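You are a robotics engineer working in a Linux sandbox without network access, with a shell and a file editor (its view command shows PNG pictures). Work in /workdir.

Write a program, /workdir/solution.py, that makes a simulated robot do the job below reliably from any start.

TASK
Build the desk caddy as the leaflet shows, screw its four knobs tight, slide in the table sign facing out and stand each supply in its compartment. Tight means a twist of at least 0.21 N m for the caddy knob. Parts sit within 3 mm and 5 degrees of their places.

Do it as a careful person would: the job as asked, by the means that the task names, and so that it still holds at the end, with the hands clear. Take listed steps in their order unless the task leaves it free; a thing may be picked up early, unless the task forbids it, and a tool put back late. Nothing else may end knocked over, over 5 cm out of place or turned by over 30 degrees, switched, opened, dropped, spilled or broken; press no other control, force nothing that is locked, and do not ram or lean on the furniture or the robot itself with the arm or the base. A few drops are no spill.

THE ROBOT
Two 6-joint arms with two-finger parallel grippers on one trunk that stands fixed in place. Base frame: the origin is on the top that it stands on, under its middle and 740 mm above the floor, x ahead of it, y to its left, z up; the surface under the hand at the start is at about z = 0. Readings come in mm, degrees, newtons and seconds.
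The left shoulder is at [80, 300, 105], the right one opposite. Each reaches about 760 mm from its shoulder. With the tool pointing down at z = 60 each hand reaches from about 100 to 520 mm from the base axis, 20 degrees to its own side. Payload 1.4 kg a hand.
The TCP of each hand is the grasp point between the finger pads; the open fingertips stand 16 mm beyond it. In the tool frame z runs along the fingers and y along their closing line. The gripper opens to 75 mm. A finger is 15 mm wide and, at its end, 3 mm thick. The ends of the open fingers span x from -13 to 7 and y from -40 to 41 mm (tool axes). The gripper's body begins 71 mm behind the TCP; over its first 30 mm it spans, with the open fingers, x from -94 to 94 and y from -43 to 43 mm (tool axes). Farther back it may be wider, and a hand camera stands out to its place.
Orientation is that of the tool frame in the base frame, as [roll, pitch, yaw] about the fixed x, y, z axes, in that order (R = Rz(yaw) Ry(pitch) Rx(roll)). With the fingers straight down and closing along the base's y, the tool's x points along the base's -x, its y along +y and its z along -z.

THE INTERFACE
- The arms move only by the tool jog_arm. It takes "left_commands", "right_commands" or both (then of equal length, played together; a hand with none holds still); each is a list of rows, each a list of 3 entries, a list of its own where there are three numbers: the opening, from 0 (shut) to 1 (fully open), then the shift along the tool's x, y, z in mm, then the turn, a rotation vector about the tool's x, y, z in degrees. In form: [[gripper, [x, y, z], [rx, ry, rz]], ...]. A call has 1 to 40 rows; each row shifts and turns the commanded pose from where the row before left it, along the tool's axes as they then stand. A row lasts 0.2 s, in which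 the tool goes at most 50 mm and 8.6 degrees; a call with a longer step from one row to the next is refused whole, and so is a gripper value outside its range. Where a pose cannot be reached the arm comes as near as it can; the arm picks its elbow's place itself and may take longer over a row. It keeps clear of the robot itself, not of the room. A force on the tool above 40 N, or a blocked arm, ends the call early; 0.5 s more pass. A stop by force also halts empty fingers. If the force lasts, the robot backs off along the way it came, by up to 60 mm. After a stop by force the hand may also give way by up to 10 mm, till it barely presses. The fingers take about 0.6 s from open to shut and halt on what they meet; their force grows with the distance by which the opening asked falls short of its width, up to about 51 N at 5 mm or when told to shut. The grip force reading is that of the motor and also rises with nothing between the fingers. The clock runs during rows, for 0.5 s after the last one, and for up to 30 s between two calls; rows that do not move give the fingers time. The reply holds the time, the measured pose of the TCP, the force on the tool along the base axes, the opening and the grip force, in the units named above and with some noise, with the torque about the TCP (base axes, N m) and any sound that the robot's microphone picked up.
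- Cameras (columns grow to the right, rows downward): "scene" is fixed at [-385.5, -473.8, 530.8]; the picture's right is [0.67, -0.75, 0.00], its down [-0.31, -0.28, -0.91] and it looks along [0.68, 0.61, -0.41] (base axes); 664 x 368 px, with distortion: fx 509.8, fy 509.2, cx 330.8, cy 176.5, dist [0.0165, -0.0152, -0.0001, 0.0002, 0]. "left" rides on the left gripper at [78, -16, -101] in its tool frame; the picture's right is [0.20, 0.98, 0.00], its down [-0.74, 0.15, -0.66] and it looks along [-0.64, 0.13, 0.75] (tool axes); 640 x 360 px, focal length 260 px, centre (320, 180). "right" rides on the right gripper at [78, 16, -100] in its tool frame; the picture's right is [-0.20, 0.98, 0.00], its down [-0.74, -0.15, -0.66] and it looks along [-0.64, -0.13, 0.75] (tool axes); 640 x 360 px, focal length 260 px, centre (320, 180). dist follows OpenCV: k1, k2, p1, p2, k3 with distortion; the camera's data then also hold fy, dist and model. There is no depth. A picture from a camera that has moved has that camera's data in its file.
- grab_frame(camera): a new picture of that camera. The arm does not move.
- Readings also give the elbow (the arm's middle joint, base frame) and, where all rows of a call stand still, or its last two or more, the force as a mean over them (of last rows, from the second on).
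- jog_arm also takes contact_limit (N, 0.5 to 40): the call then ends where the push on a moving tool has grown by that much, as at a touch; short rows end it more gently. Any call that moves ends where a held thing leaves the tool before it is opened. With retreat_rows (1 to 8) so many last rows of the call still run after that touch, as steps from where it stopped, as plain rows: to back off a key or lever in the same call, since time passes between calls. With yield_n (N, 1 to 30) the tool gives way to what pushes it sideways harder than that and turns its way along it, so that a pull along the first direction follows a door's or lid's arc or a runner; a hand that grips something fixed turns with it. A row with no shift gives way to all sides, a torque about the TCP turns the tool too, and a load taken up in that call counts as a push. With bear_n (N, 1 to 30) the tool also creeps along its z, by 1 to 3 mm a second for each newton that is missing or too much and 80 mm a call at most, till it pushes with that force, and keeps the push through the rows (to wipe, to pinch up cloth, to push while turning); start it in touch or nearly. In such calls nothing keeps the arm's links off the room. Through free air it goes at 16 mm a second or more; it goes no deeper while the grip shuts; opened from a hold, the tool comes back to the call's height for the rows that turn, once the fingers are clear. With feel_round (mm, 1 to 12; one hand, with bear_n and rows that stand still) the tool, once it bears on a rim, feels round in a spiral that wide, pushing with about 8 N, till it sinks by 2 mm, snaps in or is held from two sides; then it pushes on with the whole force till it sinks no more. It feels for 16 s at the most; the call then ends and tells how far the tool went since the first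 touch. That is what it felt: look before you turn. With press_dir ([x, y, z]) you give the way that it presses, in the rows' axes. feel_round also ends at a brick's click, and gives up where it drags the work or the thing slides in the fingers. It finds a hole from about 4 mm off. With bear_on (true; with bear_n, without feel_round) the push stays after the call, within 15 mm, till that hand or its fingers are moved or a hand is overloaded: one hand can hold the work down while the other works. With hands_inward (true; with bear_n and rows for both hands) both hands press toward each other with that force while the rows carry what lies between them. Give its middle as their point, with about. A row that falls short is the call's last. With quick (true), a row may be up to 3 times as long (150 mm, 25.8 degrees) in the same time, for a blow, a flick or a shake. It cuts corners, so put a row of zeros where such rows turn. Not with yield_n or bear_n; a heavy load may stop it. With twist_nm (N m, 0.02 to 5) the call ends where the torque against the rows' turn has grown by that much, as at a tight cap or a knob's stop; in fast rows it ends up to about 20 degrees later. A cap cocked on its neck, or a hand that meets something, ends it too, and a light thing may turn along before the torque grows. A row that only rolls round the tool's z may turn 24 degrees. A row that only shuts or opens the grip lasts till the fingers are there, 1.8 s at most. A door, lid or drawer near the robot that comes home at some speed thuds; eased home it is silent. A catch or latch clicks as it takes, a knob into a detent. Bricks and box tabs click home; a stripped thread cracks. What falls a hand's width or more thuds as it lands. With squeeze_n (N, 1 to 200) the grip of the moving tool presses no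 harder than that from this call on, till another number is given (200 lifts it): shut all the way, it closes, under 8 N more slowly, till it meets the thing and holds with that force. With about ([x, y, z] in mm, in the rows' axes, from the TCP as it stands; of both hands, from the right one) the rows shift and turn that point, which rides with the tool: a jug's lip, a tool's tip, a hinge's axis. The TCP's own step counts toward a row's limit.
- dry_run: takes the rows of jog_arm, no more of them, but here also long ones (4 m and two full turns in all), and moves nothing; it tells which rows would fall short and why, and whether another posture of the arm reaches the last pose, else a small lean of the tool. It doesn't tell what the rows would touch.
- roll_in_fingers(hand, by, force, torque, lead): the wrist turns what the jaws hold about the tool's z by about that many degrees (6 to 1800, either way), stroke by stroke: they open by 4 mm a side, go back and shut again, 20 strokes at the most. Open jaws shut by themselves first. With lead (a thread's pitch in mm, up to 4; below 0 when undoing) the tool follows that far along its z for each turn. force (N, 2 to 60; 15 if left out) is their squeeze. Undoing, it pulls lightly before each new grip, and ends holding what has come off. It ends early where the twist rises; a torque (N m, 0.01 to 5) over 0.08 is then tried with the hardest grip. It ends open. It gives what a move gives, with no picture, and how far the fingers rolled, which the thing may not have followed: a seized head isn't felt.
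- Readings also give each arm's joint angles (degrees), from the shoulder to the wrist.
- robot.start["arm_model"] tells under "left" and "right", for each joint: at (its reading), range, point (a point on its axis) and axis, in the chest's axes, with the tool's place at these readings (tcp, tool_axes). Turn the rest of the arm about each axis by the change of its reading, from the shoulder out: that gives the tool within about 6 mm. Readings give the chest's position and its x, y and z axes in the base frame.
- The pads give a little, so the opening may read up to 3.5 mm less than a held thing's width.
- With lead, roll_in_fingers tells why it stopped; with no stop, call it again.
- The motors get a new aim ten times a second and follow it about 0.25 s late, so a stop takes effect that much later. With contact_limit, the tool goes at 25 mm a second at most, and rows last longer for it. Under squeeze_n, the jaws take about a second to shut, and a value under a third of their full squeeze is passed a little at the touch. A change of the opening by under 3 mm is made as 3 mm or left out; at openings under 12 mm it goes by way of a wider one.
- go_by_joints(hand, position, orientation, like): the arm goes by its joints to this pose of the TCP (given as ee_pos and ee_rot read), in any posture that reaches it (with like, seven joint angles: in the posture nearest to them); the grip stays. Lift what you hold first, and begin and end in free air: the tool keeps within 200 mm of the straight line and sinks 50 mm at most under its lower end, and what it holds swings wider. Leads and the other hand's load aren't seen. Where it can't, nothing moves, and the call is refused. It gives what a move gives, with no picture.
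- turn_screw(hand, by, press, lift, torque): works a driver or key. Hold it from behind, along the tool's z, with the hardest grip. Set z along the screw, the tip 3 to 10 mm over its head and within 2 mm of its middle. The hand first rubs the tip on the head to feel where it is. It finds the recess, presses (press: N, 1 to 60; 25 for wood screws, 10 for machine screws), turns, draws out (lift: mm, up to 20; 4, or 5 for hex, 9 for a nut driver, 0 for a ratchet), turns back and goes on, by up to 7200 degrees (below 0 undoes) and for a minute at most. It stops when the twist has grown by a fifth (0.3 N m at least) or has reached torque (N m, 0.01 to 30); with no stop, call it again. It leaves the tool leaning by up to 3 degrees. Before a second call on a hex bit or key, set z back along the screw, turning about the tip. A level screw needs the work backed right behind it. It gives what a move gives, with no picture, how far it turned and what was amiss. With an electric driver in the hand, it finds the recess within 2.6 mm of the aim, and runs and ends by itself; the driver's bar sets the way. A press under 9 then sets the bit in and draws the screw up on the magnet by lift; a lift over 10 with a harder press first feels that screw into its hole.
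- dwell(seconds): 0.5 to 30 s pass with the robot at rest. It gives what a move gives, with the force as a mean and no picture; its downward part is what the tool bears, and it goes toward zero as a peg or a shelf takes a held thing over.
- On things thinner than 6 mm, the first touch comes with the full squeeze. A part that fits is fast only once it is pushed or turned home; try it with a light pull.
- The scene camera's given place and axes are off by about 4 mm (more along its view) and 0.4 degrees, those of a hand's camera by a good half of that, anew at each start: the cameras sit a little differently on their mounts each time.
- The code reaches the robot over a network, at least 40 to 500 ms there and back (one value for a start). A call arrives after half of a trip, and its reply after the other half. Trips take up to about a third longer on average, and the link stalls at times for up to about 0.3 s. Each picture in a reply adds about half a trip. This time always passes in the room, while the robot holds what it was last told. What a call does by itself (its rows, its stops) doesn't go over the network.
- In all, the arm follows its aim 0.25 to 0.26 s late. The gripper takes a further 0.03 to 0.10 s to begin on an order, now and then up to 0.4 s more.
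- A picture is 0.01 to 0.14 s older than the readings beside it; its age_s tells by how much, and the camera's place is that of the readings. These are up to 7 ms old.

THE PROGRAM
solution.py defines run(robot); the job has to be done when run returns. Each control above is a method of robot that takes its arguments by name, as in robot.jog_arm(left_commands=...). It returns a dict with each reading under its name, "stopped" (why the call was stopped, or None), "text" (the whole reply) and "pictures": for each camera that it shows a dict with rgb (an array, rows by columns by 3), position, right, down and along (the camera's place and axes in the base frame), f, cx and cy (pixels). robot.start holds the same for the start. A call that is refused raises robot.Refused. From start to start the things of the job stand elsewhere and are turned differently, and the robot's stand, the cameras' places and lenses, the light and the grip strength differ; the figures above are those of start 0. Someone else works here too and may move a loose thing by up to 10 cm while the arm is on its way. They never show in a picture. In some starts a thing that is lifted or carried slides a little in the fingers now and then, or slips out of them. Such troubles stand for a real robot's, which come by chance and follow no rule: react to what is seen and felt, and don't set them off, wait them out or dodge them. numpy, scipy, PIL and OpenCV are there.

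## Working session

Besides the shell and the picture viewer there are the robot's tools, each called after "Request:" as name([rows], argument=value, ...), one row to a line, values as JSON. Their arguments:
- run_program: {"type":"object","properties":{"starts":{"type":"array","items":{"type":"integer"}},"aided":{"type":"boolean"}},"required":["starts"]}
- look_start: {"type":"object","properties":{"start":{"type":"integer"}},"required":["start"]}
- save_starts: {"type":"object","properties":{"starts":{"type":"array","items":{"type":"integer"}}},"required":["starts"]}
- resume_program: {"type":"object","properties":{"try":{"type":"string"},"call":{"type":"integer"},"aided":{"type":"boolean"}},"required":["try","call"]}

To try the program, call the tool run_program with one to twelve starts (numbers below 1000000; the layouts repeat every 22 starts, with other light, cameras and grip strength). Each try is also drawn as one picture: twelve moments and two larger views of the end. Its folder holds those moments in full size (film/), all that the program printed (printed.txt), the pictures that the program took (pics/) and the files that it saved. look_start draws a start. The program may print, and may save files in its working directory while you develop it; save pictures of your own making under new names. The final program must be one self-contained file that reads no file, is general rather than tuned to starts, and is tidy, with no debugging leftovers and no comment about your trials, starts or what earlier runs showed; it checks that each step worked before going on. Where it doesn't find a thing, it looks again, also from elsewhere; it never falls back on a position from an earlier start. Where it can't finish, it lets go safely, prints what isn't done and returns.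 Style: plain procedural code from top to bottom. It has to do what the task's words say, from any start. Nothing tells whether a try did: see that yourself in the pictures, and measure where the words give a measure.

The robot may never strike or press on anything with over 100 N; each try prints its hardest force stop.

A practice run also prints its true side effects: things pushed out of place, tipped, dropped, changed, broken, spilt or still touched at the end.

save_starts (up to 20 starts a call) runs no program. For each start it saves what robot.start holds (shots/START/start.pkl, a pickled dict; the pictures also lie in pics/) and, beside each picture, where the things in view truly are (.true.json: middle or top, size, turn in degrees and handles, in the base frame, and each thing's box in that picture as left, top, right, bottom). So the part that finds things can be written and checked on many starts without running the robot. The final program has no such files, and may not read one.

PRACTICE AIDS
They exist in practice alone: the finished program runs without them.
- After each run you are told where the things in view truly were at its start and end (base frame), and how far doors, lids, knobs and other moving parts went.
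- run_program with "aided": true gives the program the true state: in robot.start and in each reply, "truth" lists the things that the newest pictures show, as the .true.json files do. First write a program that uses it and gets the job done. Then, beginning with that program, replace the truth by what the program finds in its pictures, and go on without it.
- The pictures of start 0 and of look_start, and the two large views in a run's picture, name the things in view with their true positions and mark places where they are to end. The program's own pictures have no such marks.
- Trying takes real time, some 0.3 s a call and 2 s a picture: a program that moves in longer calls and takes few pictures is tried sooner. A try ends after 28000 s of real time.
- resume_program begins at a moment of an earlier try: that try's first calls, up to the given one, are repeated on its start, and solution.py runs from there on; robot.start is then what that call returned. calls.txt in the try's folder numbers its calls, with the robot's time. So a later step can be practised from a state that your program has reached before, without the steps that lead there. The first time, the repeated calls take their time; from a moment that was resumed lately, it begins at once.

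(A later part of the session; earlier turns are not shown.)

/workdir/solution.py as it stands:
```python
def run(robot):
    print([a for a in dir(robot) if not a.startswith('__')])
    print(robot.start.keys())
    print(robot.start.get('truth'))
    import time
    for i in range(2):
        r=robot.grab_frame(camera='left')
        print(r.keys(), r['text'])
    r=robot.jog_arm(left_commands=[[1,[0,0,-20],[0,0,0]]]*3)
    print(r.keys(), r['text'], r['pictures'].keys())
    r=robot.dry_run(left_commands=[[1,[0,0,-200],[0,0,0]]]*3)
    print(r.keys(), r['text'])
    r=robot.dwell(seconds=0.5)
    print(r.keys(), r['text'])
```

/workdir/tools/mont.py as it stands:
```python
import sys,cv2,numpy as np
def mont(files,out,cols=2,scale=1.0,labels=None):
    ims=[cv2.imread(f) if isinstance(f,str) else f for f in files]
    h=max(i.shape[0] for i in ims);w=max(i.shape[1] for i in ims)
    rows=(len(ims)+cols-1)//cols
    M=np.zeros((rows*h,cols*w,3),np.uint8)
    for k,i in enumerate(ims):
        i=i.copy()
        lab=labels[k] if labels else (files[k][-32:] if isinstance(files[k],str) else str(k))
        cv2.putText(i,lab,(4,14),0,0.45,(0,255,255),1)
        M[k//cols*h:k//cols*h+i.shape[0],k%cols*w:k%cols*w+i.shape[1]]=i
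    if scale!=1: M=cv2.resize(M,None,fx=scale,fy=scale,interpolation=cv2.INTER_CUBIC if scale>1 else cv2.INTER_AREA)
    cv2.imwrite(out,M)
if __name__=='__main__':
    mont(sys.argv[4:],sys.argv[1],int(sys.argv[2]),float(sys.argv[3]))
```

Request:
run_program(starts=[0], aided=true)

```text
start 0: the program ran to its end; ended at 3 s after 5 calls; force stops 0; side effects: none; picture: runs/004_start0/film.png
truly, at the start (base frame, mm): caddy base middle [263.0, 215.0, 40.0], turned 87.0 degrees; corner post middle [325.0, 504.0, 33.0], turned 103.0 degrees; yellow caddy wall middle [294.0, 405.0, 36.0], turned -90.0 degrees; green caddy wall middle [338.0, 405.0, 36.0], turned -90.0 degrees; blue caddy wall middle [250.0, 405.0, 36.0], turned -90.0 degrees; lower divider middle [255.0, 45.0, 35.0], turned -90.0 degrees; upper divider middle [295.0, 45.0, 35.0], turned -90.0 degrees; table sign middle [190.0, 45.0, 30.0], turned -90.0 degrees; crayon tube middle [364.0, 60.0, 51.0], turned 76.0 degrees; glue stick middle [125.0, -156.0, 55.0], turned -11.0 degrees; glue bottle middle [73.0, 125.0, 65.0], turned -99.0 degrees; pencil tube middle [219.0, -61.0, 56.0], turned 62.0 degrees; caddy knob middle [404.0, 351.0, 7.0], turned 82.0 degrees; caddy knob middle [400.0, 182.0, 7.0], turned 50.0 degrees; caddy knob middle [140.0, -47.0, 7.0], turned 47.0 degrees; caddy knob middle [373.0, -66.0, 7.0], turned 137.0 degrees
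truly, at the end (base frame, mm): caddy base middle [263.0, 215.0, 40.0], turned 87.0 degrees; corner post middle [325.0, 504.0, 33.0], turned 103.0 degrees; yellow caddy wall middle [294.0, 405.0, 36.0], turned -90.0 degrees; green caddy wall middle [338.0, 405.0, 36.0], turned -90.0 degrees; blue caddy wall middle [250.0, 405.0, 36.0], turned -90.0 degrees; lower divider middle [255.0, 45.0, 35.0], turned -90.0 degrees; upper divider middle [295.0, 45.0, 35.0], turned -90.0 degrees; table sign middle [190.0, 45.0, 30.0], turned -90.0 degrees; crayon tube middle [364.0, 60.0, 51.0], turned 76.0 degrees; glue stick middle [125.0, -156.0, 55.0], turned -11.0 degrees; glue bottle middle [73.0, 125.0, 65.0], turned -99.0 degrees; pencil tube middle [219.0, -61.0, 56.0], turned 62.0 degrees; caddy knob middle [404.0, 351.0, 7.0], turned 82.0 degrees; caddy knob middle [400.0, 182.0, 7.0], turned 50.0 degrees; caddy knob middle [140.0, -47.0, 7.0], turned 47.0 degrees; caddy knob middle [373.0, -66.0, 7.0], turned 137.0 degrees
dth', 'right_finger_force', 'right_joint angles', 'right_elbow', "left joints allow a turn about the tool's z of", 'chest position', 'chest axes', 'truth', 'pictures']) t: 1.6
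left_ee_pos: [393.5, 294.5, 147.6]
left_ee_rot: [-179.7, -1.0, -179.9]
left_wrist_force: [-2.7, 0.6, -2.4]
left_moment: [0.03, -0.05, 0.02]
left_gripper_width: 75.0
left_finger_force: 0.0
left_joint angles: [0.7, 25.5, 0.0, 68.3, 87.2, 89.7, 0.7]
left_elbow: [192.9, 297.9, 343.1]
left hand out of reach, approached as far as the arm can: row 3 (row 3: joint 4 at its end (1 is at the shoulder); short by 21.0 mm and 0.0 degrees)
right_ee_pos: [396.9, -295.3, 119.3]
right_ee_rot: [179.6, -1.9, 179.9]
right_wrist_force: [-0.2, -0.3, 0.2]
right_moment: [0.02, 0.0, -0.01]
right_gripper_width: 75.0
right_finger_force: 0.2
right_joint angles: [0.5, 26.3, 0.0, 73.7, 81.8, 89.6, 0.6]
right_elbow: [197.0, -298.9, 341.9]
left joints allow a turn about the tool's z of: [120.0, -120.0]
chest position: [0.1, 0.1, 105.0]
chest axes: [[1.0, 0.0, 0.0], [0.0, 1.0, 0.0], [0.0, 0.0, 1.0]] dict_keys([])
dict_keys(['stopped', 'text', 'left hand would fall short', 'truth', 'pictures']) left hand would fall short: row 1, 2, 3 (row 1: joint 4 at its end (1 is at the shoulder); short by 200.0 mm and 0.0 degrees; no clear posture reaches the last pose from here)
dict_keys(['stopped', 'text', 't', 'left_ee_pos', 'left_ee_rot', 'left_wrist_force', 'left_mean force', 'left_moment', 'left_gripper_width', 'left_finger_force', 'left_joint angles', 'left_elbow', 'right_ee_pos', 'right_ee_rot', 'right_wrist_force', 'right_mean force', 'right_moment', 'right_gripper_width', 'right_finger_force', 'right_joint angles', 'right_elbow', 'chest position', 'chest axes', 'truth', 'pictures']) t: 2.9
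left_ee_pos: [393.6, 294.5, 147.7]
left_ee_rot: [-179.7, -1.0, -179.9]
left_wrist_force: [-4.3, 0.2, -2.8]
left_mean force: [-3.92, -0.1, -3.26]
left_moment: [0.0, -0.07, -0.04]
left_gripper_width: 75.0
left_finger_force: 0.0
left_joint angles: [0.7, 25.5, 0.0, 68.3, 87.2, 89.7, 0.7]
left_elbow: [192.9, 297.9, 343.1]
right_ee_pos: [396.9, -295.3, 119.3]
right_ee_rot: [179.6, -1.9, 179.9]
right_wrist_force: [-0.2, -0.4, 0.1]
right_mean force: [0.02, 0.09, 0.23]
right_moment: [0.04, 0.02, -0.02]
right_gripper_width: 75.0
right_finger_force: 0.1
right_joint angles: [0.5, 26.3, 0.0, 73.7, 81.8, 89.6, 0.6]
right_elbow: [197.0, -298.9, 341.9]
chest position: [0.1, 0.1, 105.0]
chest axes: [[1.0, 0.0, 0.0], [0.0, 1.0, 0.0], [0.0, 0.0, 1.0]]
```

```bash
cd /workdir; ls -R runs/004_start0 | head -40; head -c 1200 runs/004_start0/printed.txt; cat runs/004_start0/calls.txt; python3 - <<'E'
import json,pickle
ab={'caddy base':'B','caddy knob':'k','corner post':'p','crayon tube':'CR','glue bottle':'GB','glue stick':'GS','pencil tube':'PE','green caddy wall':'gw','red caddy wall':'rw','table sign':'S','lower divider':'ld'}
for s in list(range(24))+[30,44,52]:
    st=pickle.load(open(f'shots/{s}/start.pkl','rb'))
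    p=st['pictures']['scene']
    seen={}
    for c in ['scene','left','right']:
        for x in json.load(open(f'shots/{s}/pics/000_{c}.true.json'))['things']:
            seen[(x['name'],tuple(x['centre']))]=x
    print(s,'cam',p['position'].round().astype(int).tolist(),' '.join(f"{ab[x['name']]}({x['centre'][0]:.0f},{x['centre'][1]:.0f}"+(f",{x['yaw']:.0f}" if x['name']=='caddy base' else '')+(f",T{x['tilt']}" if x['tilt'] else '')+')' for k,x in sorted(seen.items()) if x['name'] in ab))
E
```

```text
runs/004_start0:
calls.txt
film
film.png
pics
printed.txt
solution.py

runs/004_start0/film:
00_0s.png
01_0s.png
02_0s.png
03_0s.png
04_0s.png
05_0s.png
06_3s.png
07_3s.png
08_3s.png
09_3s.png
10_3s.png
11_3s.png

runs/004_start0/pics:
000_left.json
000_left.png
000_right.json
000_right.png
000_scene.json
000_scene.png
001_left.json
001_left.png
002_left.json
002_left.png
['Refused', '_answer', '_n', 'start']
dict_keys(['stopped', 'text', 't', 'left_ee_pos', 'left_ee_rot', 'left_wrist_force', 'left_moment', 'left_gripper_width', 'left_finger_force', 'left_joint angles', 'left_elbow', 'right_ee_pos', 'right_ee_rot', 'right_wrist_force', 'right_moment', 'right_gripper_width', 'right_finger_force', 'right_joint angles', 'right_elbow', 'chest position', 'chest axes', 'truth', 'pictures', 'arm_model'])
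[{'name': 'caddy base', 'centre': [263.0, 215.0, 40.0], 'size': [140.0, 140.0, 80.0], 'yaw': 87.0, 'tilt': 0, 'foot_top_z': [0.0, 81.0]}, {'name': 'corner post', 'centre': [325.0, 504.0, 33.0], 'size': [24.0, 24.0, 66.0], 'yaw': 103.0, 'tilt': 0, 'foot_top_z': [0.0, 66.0]}, {'name': 'yellow caddy wall', 'centre': [294.0, 405.0, 36.0], 'size': [95.0, 9.0, 62.0], 'yaw': -90.0, 'tilt': 0, 'foot_top_z': [5.0, 67.0]}, {'name': 'green caddy wall', 'centre': [338.0, 405.0, 36.0], 'size': [95.0, 9.0, 62.0], 'yaw': -90.0, 'tilt': 0, 'foot_top_z': [5.0, 67.0]}, {'name': 'blue caddy wall', 'centre': [250.0, 405.0, 36.0], 'size': [95.0, 9.0, 62.0], 'yaw': -90.0, 'tilt': 0, 'foot_top_z': [5.0, 67.0]}, {'name': 'lower divider', 'centre': [255.0, 45.0, 35.0], 'size': [101 0.1 s grab_frame
2 0.3 s grab_frame
3 1.6 s jog_arm
4 1.8 s dry_run
5 2.9 s dwell
0 cam [-386, -474, 531] B(263,215,87) k(140,-47) k(373,-66) k(400,182) k(404,351) p(325,504) CR(364,60) GB(73,125) GS(125,-156) gw(338,405) ld(255,45) PE(219,-61) S(190,45)
1 cam [97, -952, 569] B(253,-191,-105) k(320,104) p(141,173) p(245,131) p(347,-75) CR(168,-454) GB(100,-418) GS(374,-379) gw(338,5) ld(255,-355) PE(456,-368) rw(203,5) S(190,-355)
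2 cam [20, -14, 1068] B(278,-180,100) k(133,-218) p(126,36) p(178,112) p(412,-51) p(417,74) CR(349,-464) GB(432,-410) GS(265,-526) gw(338,5) ld(255,-355) PE(412,-510) rw(203,5)
3 cam [-440, -858, 637] B(230,215,142) k(364,20) k(368,314) k(386,383) p(396,527) CR(80,63) GB(-1,152) GS(576,-25) gw(338,405) ld(255,45) PE(391,-231) rw(203,405) S(190,45)
4 cam [-552, -1054, 454] B(244,15,75) k(109,-64) k(381,-362) p(88,22) p(191,295) p(368,347) p(432,227) CR(94,-132) GB(391,-91) gw(338,205) ld(255,-155) PE(339,-192) rw(203,205)
5 cam [-31, -10, 1084] B(262,4,-78) p(145,286) p(155,411) p(252,331) p(448,265) CR(255,-287) GB(356,-170) GS(364,-273) gw(338,205) ld(255,-155) PE(122,-174) rw(203,205) S(190,-155)
6 cam [-15, 63, 1125] B(273,127,75) p(58,481) p(119,144) p(139,406) p(330,424) CR(320,-214) GB(428,-239) GS(80,-67) gw(338,305) ld(255,-55) PE(216,-121) rw(203,305) S(190,-55)
7 cam [-272, -1183, 514] B(260,-130,-90) k(126,-249) k(414,-422) p(161,170) p(232,173) p(270,229) CR(560,-423) GB(96,-442) GS(428,-300) gw(338,55) ld(255,-305) PE(207,-447) rw(203,55) S(190,-305)
8 cam [-530, -1023, 546] B(161,-69,-62) p(44,158) p(258,340) p(362,-97) p(388,200) CR(310,-372) GB(115,-100,T90) GS(216,-377) gw(338,105) ld(255,-255) PE(473,-386) rw(203,105) S(190,-255)
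9 cam [-140, 378, 1282] B(197,501,159) p(40,663) p(148,627) p(351,494) p(461,867) CR(280,151) GB(388,390) GS(404,523) gw(338,705) ld(255,345) PE(101,101) rw(203,705) S(190,345)
10 cam [-296, -817, 376] B(166,-82,144) p(99,65) p(222,236) p(329,264) p(379,-26) CR(292,-374) GB(515,-407) GS(404,-188) gw(338,105) ld(255,-255) PE(417,-341) rw(203,105) S(190,-255)
11 cam [-174, 333, 1432] B(212,226,-73) p(65,493) p(105,542) p(238,492) p(311,548) CR(137,-161) GB(120,9) GS(312,-77) gw(338,405) ld(255,45) PE(119,-59) rw(203,405) S(190,45)
12 cam [-438, -651, 546] B(188,-55,-108) k(397,298) p(23,122) p(273,222) p(388,72) p(395,232) CR(390,-94) GB(39,-157) GS(393,-165) gw(338,105) ld(255,-255) PE(317,-149) rw(203,105)
13 cam [7, 5, 1082] B(198,9,56) k(124,151) k(329,71) p(307,304) p(359,320) p(399,233) CR(359,-74) GB(510,-202) gw(338,205) ld(255,-155) PE(100,-169) rw(203,205) S(190,-155)
14 cam [-500, 484, 550] B(215,-136,-89) p(61,-111) p(75,125) p(211,178) p(417,207) CR(206,-406) GB(381,-460) GS(469,-390) gw(338,55) ld(255,-305) PE(427,-530) rw(203,55) S(190,-305)
15 cam [-271, -750, 485] B(157,-7,-7) k(373,298) p(278,98) p(285,308) p(300,445) p(400,248) CR(37,-101) GB(454,-261) GS(306,25) gw(338,205) ld(255,-155) PE(522,-264) rw(203,205)
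16 cam [-272, -764, 541] B(143,1,178) k(301,3) k(396,-120) p(311,422) p(353,37) p(403,263) CR(250,-321) GB(262,-81) GS(393,-283) gw(338,155) ld(255,-205) PE(429,-393) rw(203,155)
17 cam [-535, -996, 648] B(357,44,-99) k(185,104) k(236,-67) p(83,419) p(110,55) p(143,250) p(263,339) GB(350,-332) GS(212,-308) gw(338,205) ld(255,-155) PE(396,-131) rw(203,205)
18 cam [-560, -478, 597] B(172,474,76) p(70,673) p(94,760) p(225,902) p(269,785) CR(147,199) GB(349,240) GS(-47,228) gw(288,655) ld(205,295) PE(280,98) rw(153,655) S(140,295)
19 cam [-274, -659, 477] B(260,220,-90) k(290,326) k(378,557) p(99,546) p(133,357) p(365,280) CR(102,164) GB(495,10) gw(338,405) ld(255,45) PE(479,-106) rw(203,405) S(190,45)
20 cam [-30, 7, 1048] B(214,-140,9) p(29,157) p(106,118) p(185,157) p(350,49) CR(353,-131) GB(302,-397) GS(3,-131) gw(288,55) ld(205,-305) PE(137,-394) rw(153,55) S(140,-305)
21 cam [-6, -170, 1034] B(261,130,-98) p(16,443) p(298,436) p(399,388) p(475,447) CR(337,-207) GB(106,-74) GS(394,-141) gw(338,305) ld(255,-55) PE(387,-4) rw(203,305) S(190,-55)
22 cam [11, 356, 1105] B(263,215,87) p(234,522) p(297,580) p(320,632) p(325,504) CR(364,60) GB(73,125) GS(125,-156) gw(338,405) ld(255,45) PE(219,-61) rw(203,405) S(190,45)
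23 cam [-286, 254, 915] B(253,-191,-105) p(91,-115) p(141,173) p(245,131) p(347,-75) CR(168,-454) GB(100,-418) GS(374,-379) gw(338,5) ld(255,-355) PE(456,-368) rw(203,5) S(190,-355)
30 cam [-461, -1099, 446] B(161,-69,-62) k(403,90) p(258,340) p(362,-97) p(388,200) CR(310,-372) GB(115,-100,T90) GS(216,-377) gw(338,105) ld(255,-255) PE(473,-386) rw(203,105) S(190,-255)
44 cam [-282, -574, 492] B(263,215,87) p(234,522) p(297,580) p(320,632) p(325,504) CR(364,60) GB(73,125) GS(125,-156) gw(338,405) ld(255,45) PE(219,-61) rw(203,405) S(190,45)
52 cam [-383, -1117, 541] B(161,-69,-62) k(403,90) p(258,340) p(362,-97) p(388,200) CR(310,-372) GB(115,-100,T90) GS(216,-377) gw(338,105) ld(255,-255) PE(473,-386) rw(203,105) S(190,-255)
```

View /workdir/runs/004_start0/film.png

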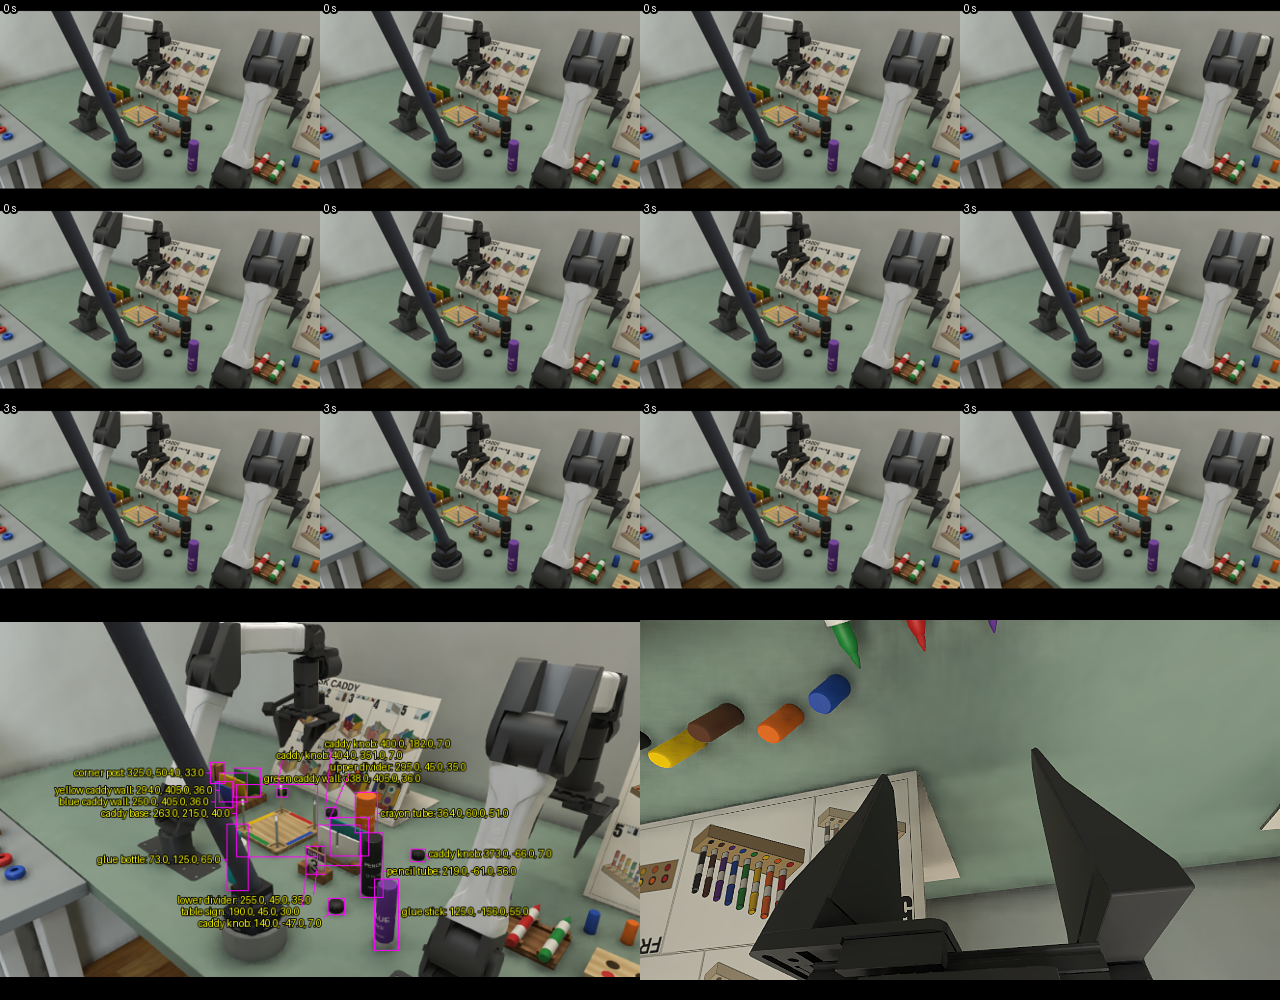

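```bash
cd /workdir; cat > tools/kin0.py <<'E'
import pickle,numpy as np
from scipy.spatial.transform import Rotation as Ro
np.set_printoptions(precision=2,suppress=True,linewidth=150)
for s in [0,1,5]:
  st=pickle.load(open(f'shots/{s}/start.pkl','rb'))
  for h in ['left','right']:
    m=st['arm_model'][h]
    P=np.array(m['point']);A=np.array(m['axis']);at=np.array(m['at'])
    # bring to zero
    tgt=np.array([0,0,0,90,90,90,0.])
    T=np.eye(4)
    pts=[];axs=[]
    for i in range(7):
        pts.append(T[:3,:3]@P[i]+T[:3,3]);axs.append(T[:3,:3]@A[i])
        if i==2: continue
        R=Ro.from_rotvec(A[i]/np.linalg.norm(A[i])*np.radians(tgt[i]-at[i])).as_matrix()
        M=np.eye(4);M[:3,:3]=R;M[:3,3]=P[i]-R@P[i]
        T=T@M
    if s==0 or h=='left':
      print(s,h);print(np.c_[np.array(pts),np.array(axs)]);print(T[:3,:3]@m['tcp']+T[:3,3]);print((T[:3,:3]@np.array(m['tool_axes']).T))
E
python3 tools/kin0.py
```

```text
0 left
[[ 60.   300.   -40.9    0.     0.    -1.  ]
 [ 80.   299.99   0.    -0.     1.     0.  ]
 [ 80.   299.99   0.     0.     0.     0.  ]
 [ 79.93 300.02 264.06  -0.     1.    -0.  ]
 [324.95 299.96 323.99  -0.     1.    -0.  ]
 [364.54 300.01 250.02   1.     0.     0.  ]
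 [324.98 300.02 214.77  -0.    -0.     1.  ]]
[280.96 300.04  83.7 ]
[[-1. -0.  0.]
 [-0.  1.  0.]
 [-0.  0. -1.]]
0 right
[[  60.   -300.    -40.9     0.      0.      1.  ]
 [  80.   -299.97   -0.     -0.      1.      0.  ]
 [  80.   -299.97   -0.      0.      0.      0.  ]
 [  79.97 -299.96  263.99   -0.      1.      0.  ]
 [ 324.96 -299.97  324.02   -0.      1.      0.  ]
 [ 364.5  -299.98  250.08   -1.     -0.     -0.  ]
 [ 325.03 -299.99  214.77    0.      0.     -1.  ]]
[ 280.99 -299.95   83.75]
[[-1. -0.  0.]
 [-0.  1.  0.]
 [-0.  0. -1.]]
1 left
[[ 60.   300.   -40.9    0.     0.    -1.  ]
 [ 80.   299.96  -0.     0.     1.     0.  ]
 [ 80.   299.96   0.     0.     0.     0.  ]
 [ 79.97 300.01 263.98   0.     1.     0.  ]
 [324.97 299.97 324.06   0.     1.    -0.  ]
 [364.49 299.99 250.1    1.    -0.     0.  ]
 [324.97 300.04 214.75  -0.    -0.     1.  ]]
[280.98 299.95  83.72]
[[-1. -0.  0.]
 [-0.  1.  0.]
 [-0.  0. -1.]]
5 left
[[ 60.   300.   -40.9    0.     0.    -1.  ]
 [ 80.   299.99   0.     0.     1.     0.  ]
 [ 80.   299.99   0.     0.     0.     0.  ]
 [ 80.03 299.93 264.02   0.     1.    -0.  ]
 [324.98 299.96 323.98   0.     1.    -0.  ]
 [364.51 300.02 250.02   1.    -0.    -0.  ]
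 [325.   300.   214.68   0.    -0.     1.  ]]
[280.97 300.    83.67]
[[-1. -0. -0.]
 [ 0.  1.  0.]
 [ 0.  0. -1.]]
```

```bash
cd /workdir; mkdir -p dev; cat > dev/lib0.py <<'E'
import numpy as np, cv2, time, pickle
from scipy.spatial.transform import Rotation as Ro
np.set_printoptions(precision=2,suppress=True,linewidth=170)
SIDE={'left':1,'right':-1}
DOWN=np.diag([-1.,1,-1])
def rx(a): return Ro.from_euler('x',a,degrees=True).as_matrix()
def ry(a): return Ro.from_euler('y',a,degrees=True).as_matrix()
def rz(a): return Ro.from_euler('z',a,degrees=True).as_matrix()
def pose(p,R=np.eye(3)):
    T=np.eye(4);T[:3,:3]=R;T[:3,3]=p;return T
def inv(T): return pose(-T[:3,:3].T@T[:3,3],T[:3,:3].T)
def tool(p,yaw=0,tilt=0,lean=0): return pose(p,rz(yaw)@rx(lean)@ry(-tilt)@DOWN)
def read(r,h): return pose(r[h+'_ee_pos'],Ro.from_euler('xyz',r[h+'_ee_rot'],degrees=True).as_matrix())
LO=np.array([-148,-88,2,-88,2,-118.]);HI=np.array([173,118,175,88,178,118.])
def ik(h,T):
    s=SIDE[h];W=T[:3,3]+T[:3,:3]@[-44,0,-166.3]-[60,300*s,105]
    az=np.degrees(np.arctan2(W[1],W[0]))
    M=rz(-az)@T[:3,:3]@DOWN
    ph,b,c=Ro.from_matrix(M).as_euler('YXZ',degrees=True)
    r=np.hypot(W[0],W[1])-20+74*np.sin(np.radians(ph));z=W[2]+74*np.cos(np.radians(ph))
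    L1,L2=264,252.24;d=np.hypot(r,z)
    ce=(d*d-L1*L1-L2*L2)/(2*L1*L2)
    if abs(ce)>1: return None
    e=np.arccos(ce)
    q1=np.degrees(np.arctan2(r,z)-np.arctan2(L2*np.sin(e),L1+L2*ce))
    q3=np.degrees(e)+13.76
    return np.array([-s*az,q1,q3,180+ph-q1-q3,90+s*b,s*c])
def fk(h,q):
    s=SIDE[h]
    def ab(p,R): return pose(np.array(p)-R@p,R)
    y=300*s
    return ab([60,y,0],rz(-s*q[0]))@ab([80,y,105],ry(q[1]))@ab([80,y,369],ry(q[2]-90))@ab([325,y,429],ry(q[3]-90))@ab([325,y,355],rx(s*(q[4]-90)))@ab([325,y,355],rz(s*q[5]))@pose([281,y,188.7],DOWN)
def margin(h,T):
    q=ik(h,T)
    return -99 if q is None else min((q-LO).min(),(HI-q).min())
def joints(r,h): return np.delete(np.array(r[h+'_joint angles']),2)
def rows_between(A,B,g,mm=40,deg=8):
    d=B[:3,3]-A[:3,3];rv=Ro.from_matrix(A[:3,:3].T@B[:3,:3]).as_rotvec()
    n=int(max(1,np.ceil(np.linalg.norm(d)/mm),np.ceil(np.degrees(np.linalg.norm(rv))/deg)))
    out=[]
    for k in range(n):
        R=A[:3,:3]@Ro.from_rotvec(rv*k/n).as_matrix()
        out.append([g,(R.T@d/n).tolist(),np.degrees(rv/n).tolist()])
    return out
def diff(A,B):
    return np.r_[B[:3,3]-A[:3,3],np.degrees(Ro.from_matrix(B[:3,:3]@A[:3,:3].T).as_rotvec())]
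E
python3 - <<'E'
exec(open('dev/lib0.py').read())
st=pickle.load(open('shots/0/start.pkl','rb'))
for h in SIDE:
    T=read(st,h);print(ik(h,T),joints(st,h),diff(T,fk(h,joints(st,h))))
T=tool([300,100,150],30,20,10);print(diff(T,fk('left',ik('left',T))),diff(T,fk('right',ik('right',T))))
for P in [tool([380,330,230],0,45),tool([380,230,230],0,45),tool([380,130,230],0,45),tool([300,300,200],0,15),tool([260,215,150],0,5),tool([300,405,150],0,0)]: print(ik('left',P))
E
cat > dev/e1.py <<'E'
def run(robot):
    h='left';cmd=read(robot.start,h)
    for P in [tool([330,300,200],0,30),tool([370,340,260],0,50),tool([370,230,260],0,50),tool([370,130,260],0,50),tool([400,130,200],0,30),tool([400,230,200],0,30),tool([400,330,200],0,30),tool([310,215,170],0,10),tool([290,215,130],0,0),tool([290,215,130],0,0),tool([310,405,150],0,3),tool([250,405,130],0,0),tool([260,520,130],30,0),tool([260,300,170],0,10),tool([250,60,170],-20,10)]:
        r=robot.jog_arm(left_commands=rows_between(cmd,P,1));cmd=P
        print(r['t'],diff(P,read(r,h)),joints(r,h)-ik(h,P),r['left_wrist_force'],r['stopped'])
        r=robot.dwell(seconds=0.5)
        print('   ',diff(P,read(r,h)))
        robot.grab_frame(camera='left')
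E
cat dev/lib0.py dev/e1.py > solution.py
```

```text
[ 0.55 25.33 76.53 79.34 89.68  0.75] [ 0.5 25.3 76.5 79.4 89.7  0.7] [-0.13  0.36  0.29  0.01  0.   -0.  ]
[ 0.48 26.34 73.69 81.87 89.58  0.58] [ 0.5 26.3 73.7 81.8 89.6  0.6] [ 0.22  0.06  0.12 -0.02 -0.1   0.  ]
[-0.  0.  0.  0. -0. -0.] [-0. -0.  0. -0.  0. -0.]
[ -7.32 -17.14 103.85  48.53  84.83  -5.19]
[ 16.69 -15.16 102.26  49.14 101.71  11.97]
[ 36.05  -4.47  92.58  52.94 114.59  27.24]
[-0.   -8.66 94.52 79.14 90.    0.  ]
[ 20.34  -7.04 104.82  77.52  91.74  20.27]
[-20.29   6.88  91.6   81.52  90.   -20.29]
```

Request:
run_program(starts=[0])

```text
start 0: the program ran to its end; ended at 41 s after 45 calls; force stops 0; side effects: none; picture: runs/005_start0/film.png
truly, at the start (base frame, mm): caddy base middle [263.0, 215.0, 40.0], turned 87.0 degrees; corner post middle [325.0, 504.0, 33.0], turned 103.0 degrees; yellow caddy wall middle [294.0, 405.0, 36.0], turned -90.0 degrees; green caddy wall middle [338.0, 405.0, 36.0], turned -90.0 degrees; blue caddy wall middle [250.0, 405.0, 36.0], turned -90.0 degrees; lower divider middle [255.0, 45.0, 35.0], turned -90.0 degrees; upper divider middle [295.0, 45.0, 35.0], turned -90.0 degrees; table sign middle [190.0, 45.0, 30.0], turned -90.0 degrees; crayon tube middle [364.0, 60.0, 51.0], turned 76.0 degrees; glue stick middle [125.0, -156.0, 55.0], turned -11.0 degrees; glue bottle middle [73.0, 125.0, 65.0], turned -99.0 degrees; pencil tube middle [219.0, -61.0, 56.0], turned 62.0 degrees; caddy knob middle [404.0, 351.0, 7.0], turned 82.0 degrees; caddy knob middle [400.0, 182.0, 7.0], turned 50.0 degrees; caddy knob middle [140.0, -47.0, 7.0], turned 47.0 degrees; caddy knob middle [373.0, -66.0, 7.0], turned 137.0 degrees
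truly, at the end (base frame, mm): caddy base middle [263.0, 215.0, 40.0], turned 87.0 degrees; corner post middle [325.0, 504.0, 33.0], turned 103.0 degrees; yellow caddy wall middle [294.0, 405.0, 36.0], turned -90.0 degrees; green caddy wall middle [338.0, 405.0, 36.0], turned -90.0 degrees; blue caddy wall middle [250.0, 405.0, 36.0], turned -90.0 degrees; lower divider middle [255.0, 45.0, 35.0], turned -90.0 degrees; upper divider middle [295.0, 45.0, 35.0], turned -90.0 degrees; table sign middle [190.0, 45.0, 30.0], turned -90.0 degrees; crayon tube middle [364.0, 60.0, 51.0], turned 76.0 degrees; glue stick middle [125.0, -156.0, 55.0], turned -11.0 degrees; glue bottle middle [73.0, 125.0, 65.0], turned -99.0 degrees; pencil tube middle [219.0, -61.0, 56.0], turned 62.0 degrees; caddy knob middle [404.0, 351.0, 7.0], turned 82.0 degrees; caddy knob middle [400.0, 182.0, 7.0], turned 50.0 degrees; caddy knob middle [140.0, -47.0, 7.0], turned 47.0 degrees; caddy knob middle [373.0, -66.0, 7.0], turned 137.0 degrees
1.4 [ 0.2  -0.7   0.3  -0.35 -0.2   0.1 ] [-0.1  -0.15  0.09 -0.14 -0.3   0.2 ] [2.7, -1.8, 4.0] None
    [ 0.1  -0.7   0.3  -0.35 -0.2   0.1 ]
4.0 [-0.5  -0.8  -7.7  -0.41  1.8   0.35] [0.24 0.75 0.33 0.62 0.31 0.45] [-0.8, -2.2, -5.4] None
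    [-0.5  -0.7  -7.5  -0.4   1.7   0.35]
6.6 [-1.5  -0.4  -4.5   0.13  0.4  -0.35] [ 0.14 -0.31  1.04 -0.32 -0.26 -0.24] [-1.3, 2.5, -4.4] None
    [-1.5  -0.5  -4.5   0.13  0.4  -0.45]
9.2 [-1.6   3.5  -2.8  -0.13  0.1  -0.15] [-0.47 -1.02  1.55 -0.67 -0.54 -0.39] [-1.3, 4.9, -7.1] None
    [-1.7   3.3  -2.7  -0.13  0.1  -0.25]
11.8 [-3.1   0.5   0.5  -0.17 -0.4   0.1 ] [ 0.24 -1.02  1.25 -0.55  0.14  0.27] [-4.4, 2.1, -3.9] None
    [-3.    0.7   0.6  -0.17 -0.4   0.1 ]
14.4 [-0.2 -0.4 -0.9 -0.   0.6  0.3] [ 0.05  0.6  -0.64  0.66  0.07  0.39] [4.8, -2.1, 4.4] None
    [-0.2  -0.2  -1.    0.09  0.7   0.35]
17.1 [-1.    0.8  -3.7  -0.09  0.6   0.35] [-0.19  0.2   0.49 -0.02  0.1   0.23] [0.5, -1.2, -1.4] None
    [-1.    1.   -3.7  -0.09  0.6   0.35]
19.9 [ 4.4   1.1   5.   -0.4  -1.   -0.47] [-0.52  0.06 -1.15  0.02 -0.25 -0.96] [-0.6, 1.4, 0.0] None
    [ 4.3   1.    5.   -0.5  -1.   -0.49]
22.2 [ 1.9  0.4  2.6  0.  -0.7  0. ] [-0.03 -0.28 -0.39 -0.03  0.2  -0.13] [4.0, -2.6, 3.8] None
    [ 1.6  0.4  2.2 -0.  -0.6 -0.1]
24.5 [ 1.5  0.5  2.2 -0.  -0.6 -0.1] [-0.03 -0.28 -0.29 -0.03  0.2  -0.13] [1.0, 0.2, 2.1] None
    [ 1.5  0.5  2.1 -0.  -0.6 -0.1]
27.6 [-0.8  -2.9  -0.1   0.4  -0.1   0.42] [ 0.61 -0.67  0.68 -0.29  0.44  0.98] [-6.4, -2.8, -3.3] None
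    [-0.4  -2.6   0.5   0.5  -0.2   0.43]
30.0 [ 1.4 -5.   2.4 -0.4  0.2  0.3] [ 0.97  0.12 -0.68  0.86 -0.3   1.27] [5.6, 0.5, 2.3] None
    [ 0.7 -4.4  2.3 -0.4  0.2  0.3]
33.0 [ 1.9  -2.3   1.9   0.19 -0.12 -0.8 ] [ 0.56 -0.3  -0.07  0.17  0.   -0.24] [-4.8, -6.6, -5.2] None
    [ 2.4  -1.6   2.5   0.24 -0.21 -0.7 ]
36.3 [ 2.7  -1.5  -0.4  -0.2  -0.3  -0.24] [ 0.2   0.24 -0.07 -0.46 -0.2   0.  ] [3.3, 1.2, 3.3] None
    [ 2.8  -1.7  -0.5  -0.3  -0.3  -0.25]
39.7 [ 2.3   1.5  -2.1  -0.46  0.17  0.01] [-0.67 -0.18  0.73 -0.79 -0.52 -0.69] [-2.4, 7.1, -5.6] None
    [ 2.3   1.4  -2.   -0.46  0.17 -0.09]
```

```bash
cd /workdir; ls runs/005_start0/pics/*.png | tr '\n' ' '; cat > tools/show.py <<'E'
import sys,cv2,glob,numpy as np
sys.path.insert(0,'/workdir/tools')
from mont import mont
# show.py out run cols scale idx...   (hand pictures are turned upright)
out,run,cols,scale=sys.argv[1],sys.argv[2],int(sys.argv[3]),float(sys.argv[4])
d=sorted(glob.glob(f'/workdir/runs/{int(run):03d}_*'))[0] if run.isdigit() else run
ims=[];labs=[]
for k in sys.argv[5:]:
    f=glob.glob(f'{d}/pics/{int(k):03d}_*.png')[0]
    im=cv2.imread(f)
    if 'scene' not in f: im=im[::-1,::-1].copy()
    ims.append(im);labs.append(f.split('/')[-1])
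mont(ims,f'/workdir/v/{out}.png',cols,scale,labs)
E
python3 tools/show.py a 5 2 1.5 2 3 4 5 6 7
```

```text
runs/005_start0/pics/000_left.png runs/005_start0/pics/000_right.png runs/005_start0/pics/000_scene.png runs/005_start0/pics/003_left.png runs/005_start0/pics/007_left.png runs/005_start0/pics/010_left.png runs/005_start0/pics/014_left.png runs/005_start0/pics/017_left.png runs/005_start0/pics/021_left.png runs/005_start0/pics/024_left.png runs/005_start0/pics/028_left.png runs/005_start0/pics/031_left.png runs/005_start0/pics/034_left.png runs/005_start0/pics/038_left.png runs/005_start0/pics/041_left.png runs/005_start0/pics/045_left.png runs/005_start0/pics/048_left.png runs/005_start0/pics/052_left.png Traceback (most recent call last):
  File "/workdir/tools/show.py", line 9, in <module>
    f=glob.glob(f'{d}/pics/{int(k):03d}_*.png')[0]
      ~~~~~~~~~~~~~~~~~~~~~~~~~~~~~~~~~~~~~~~~~^^^
IndexError: list index out of range
```

View /workdir/v/a.png

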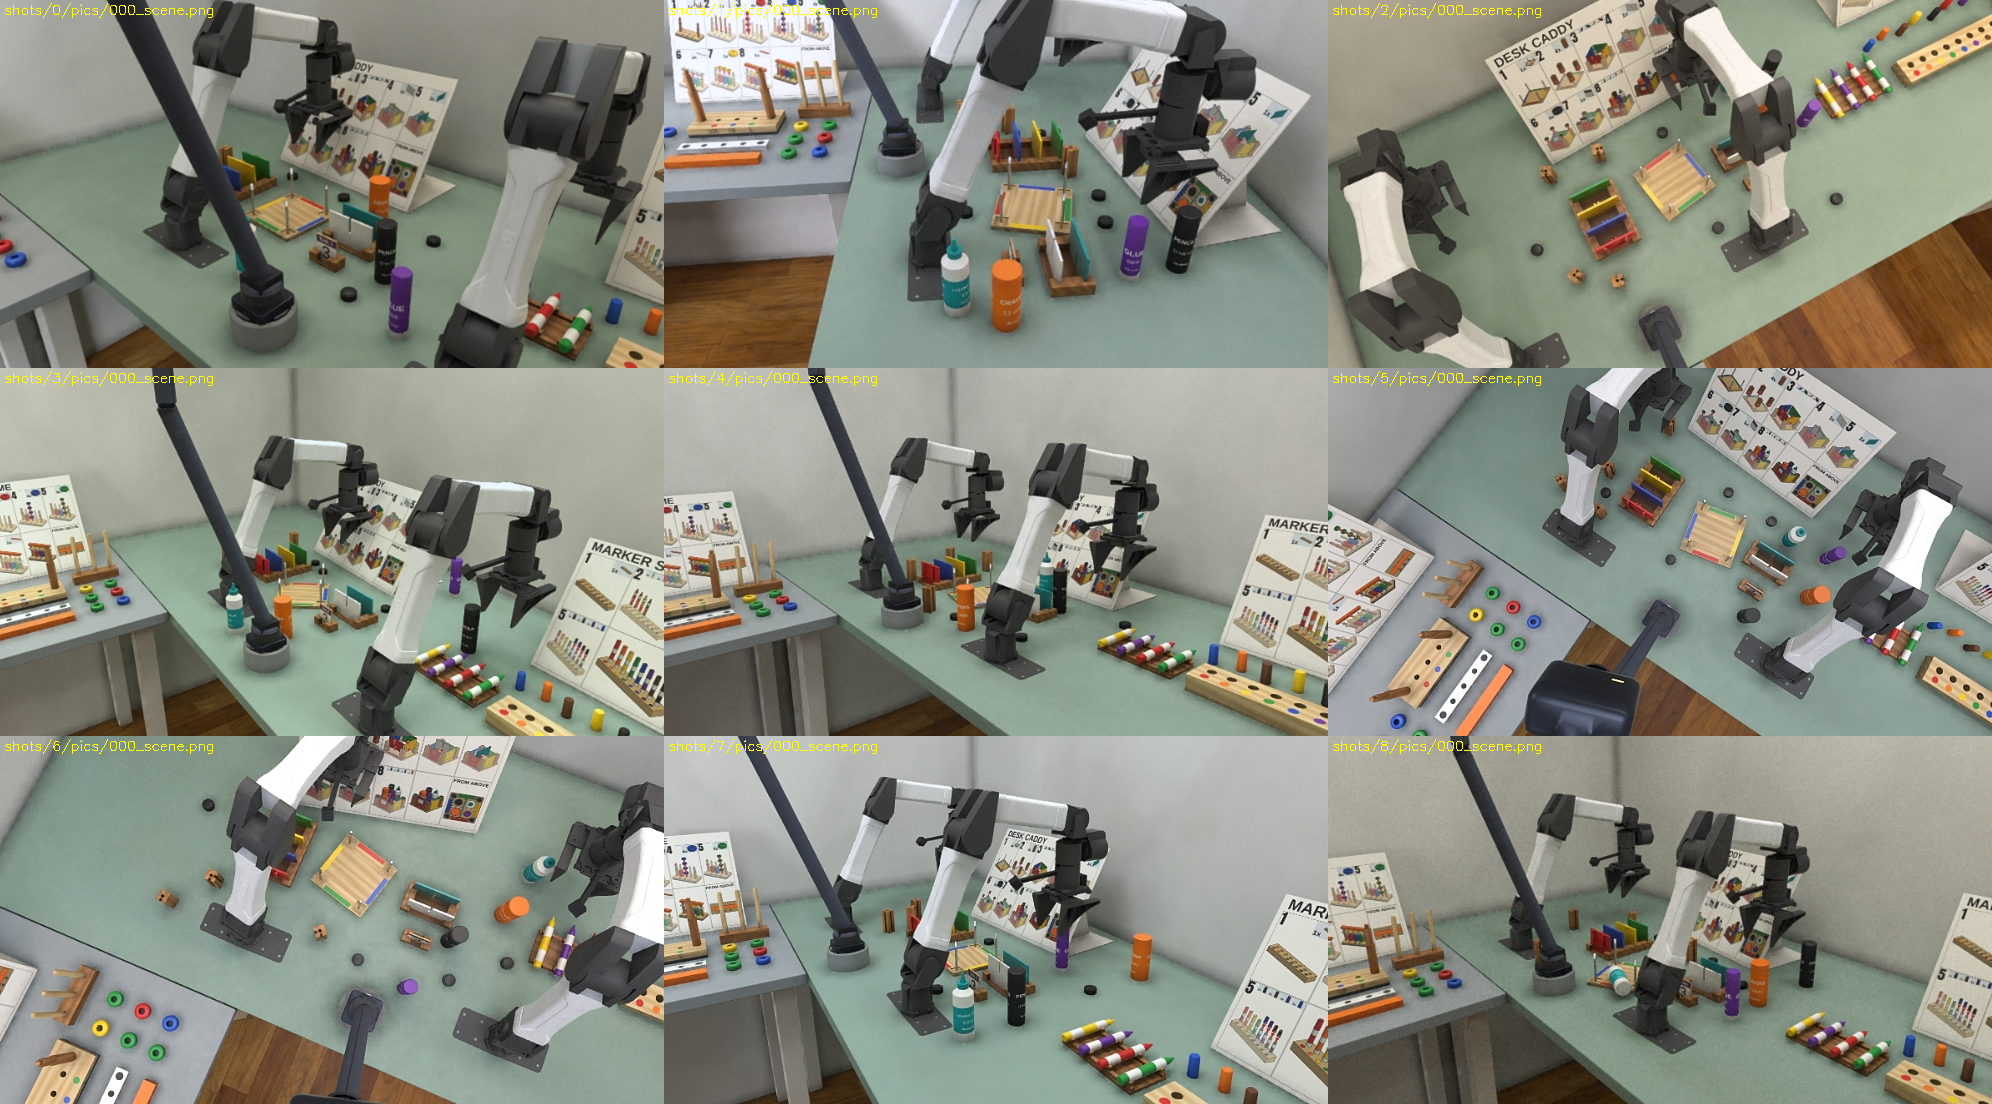

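```bash
cd /workdir; cat > tools/show.py <<'E'
import sys,cv2,glob,os,numpy as np
sys.path.insert(0,'/workdir/tools')
from mont import mont
# show.py out run cols scale idx...   idx = order of the program's own pictures (hand pictures are turned upright)
out,run,cols,scale=sys.argv[1],sys.argv[2],int(sys.argv[3]),float(sys.argv[4])
if os.path.exists(f'/workdir/v/{out}.png'): os.remove(f'/workdir/v/{out}.png')
d=sorted(glob.glob(f'/workdir/runs/{int(run):03d}_*'))[0] if run.isdigit() else run
fs=sorted([f for f in glob.glob(f'{d}/pics/*.png') if '/000_' not in f],key=lambda f:int(f.split('/')[-1].split('_')[0]))
ims=[];labs=[]
for k in sys.argv[5:]:
    f=fs[int(k)]
    im=cv2.imread(f)
    if 'scene' not in f: im=im[::-1,::-1].copy()
    ims.append(im);labs.append(k+' '+f.split('/')[-1])
mont(ims,f'/workdir/v/{out}.png',cols,scale,labs)
E
python3 tools/show.py a 5 2 1.5 1 2 3 4 5 6
```

```text
(no output)
```

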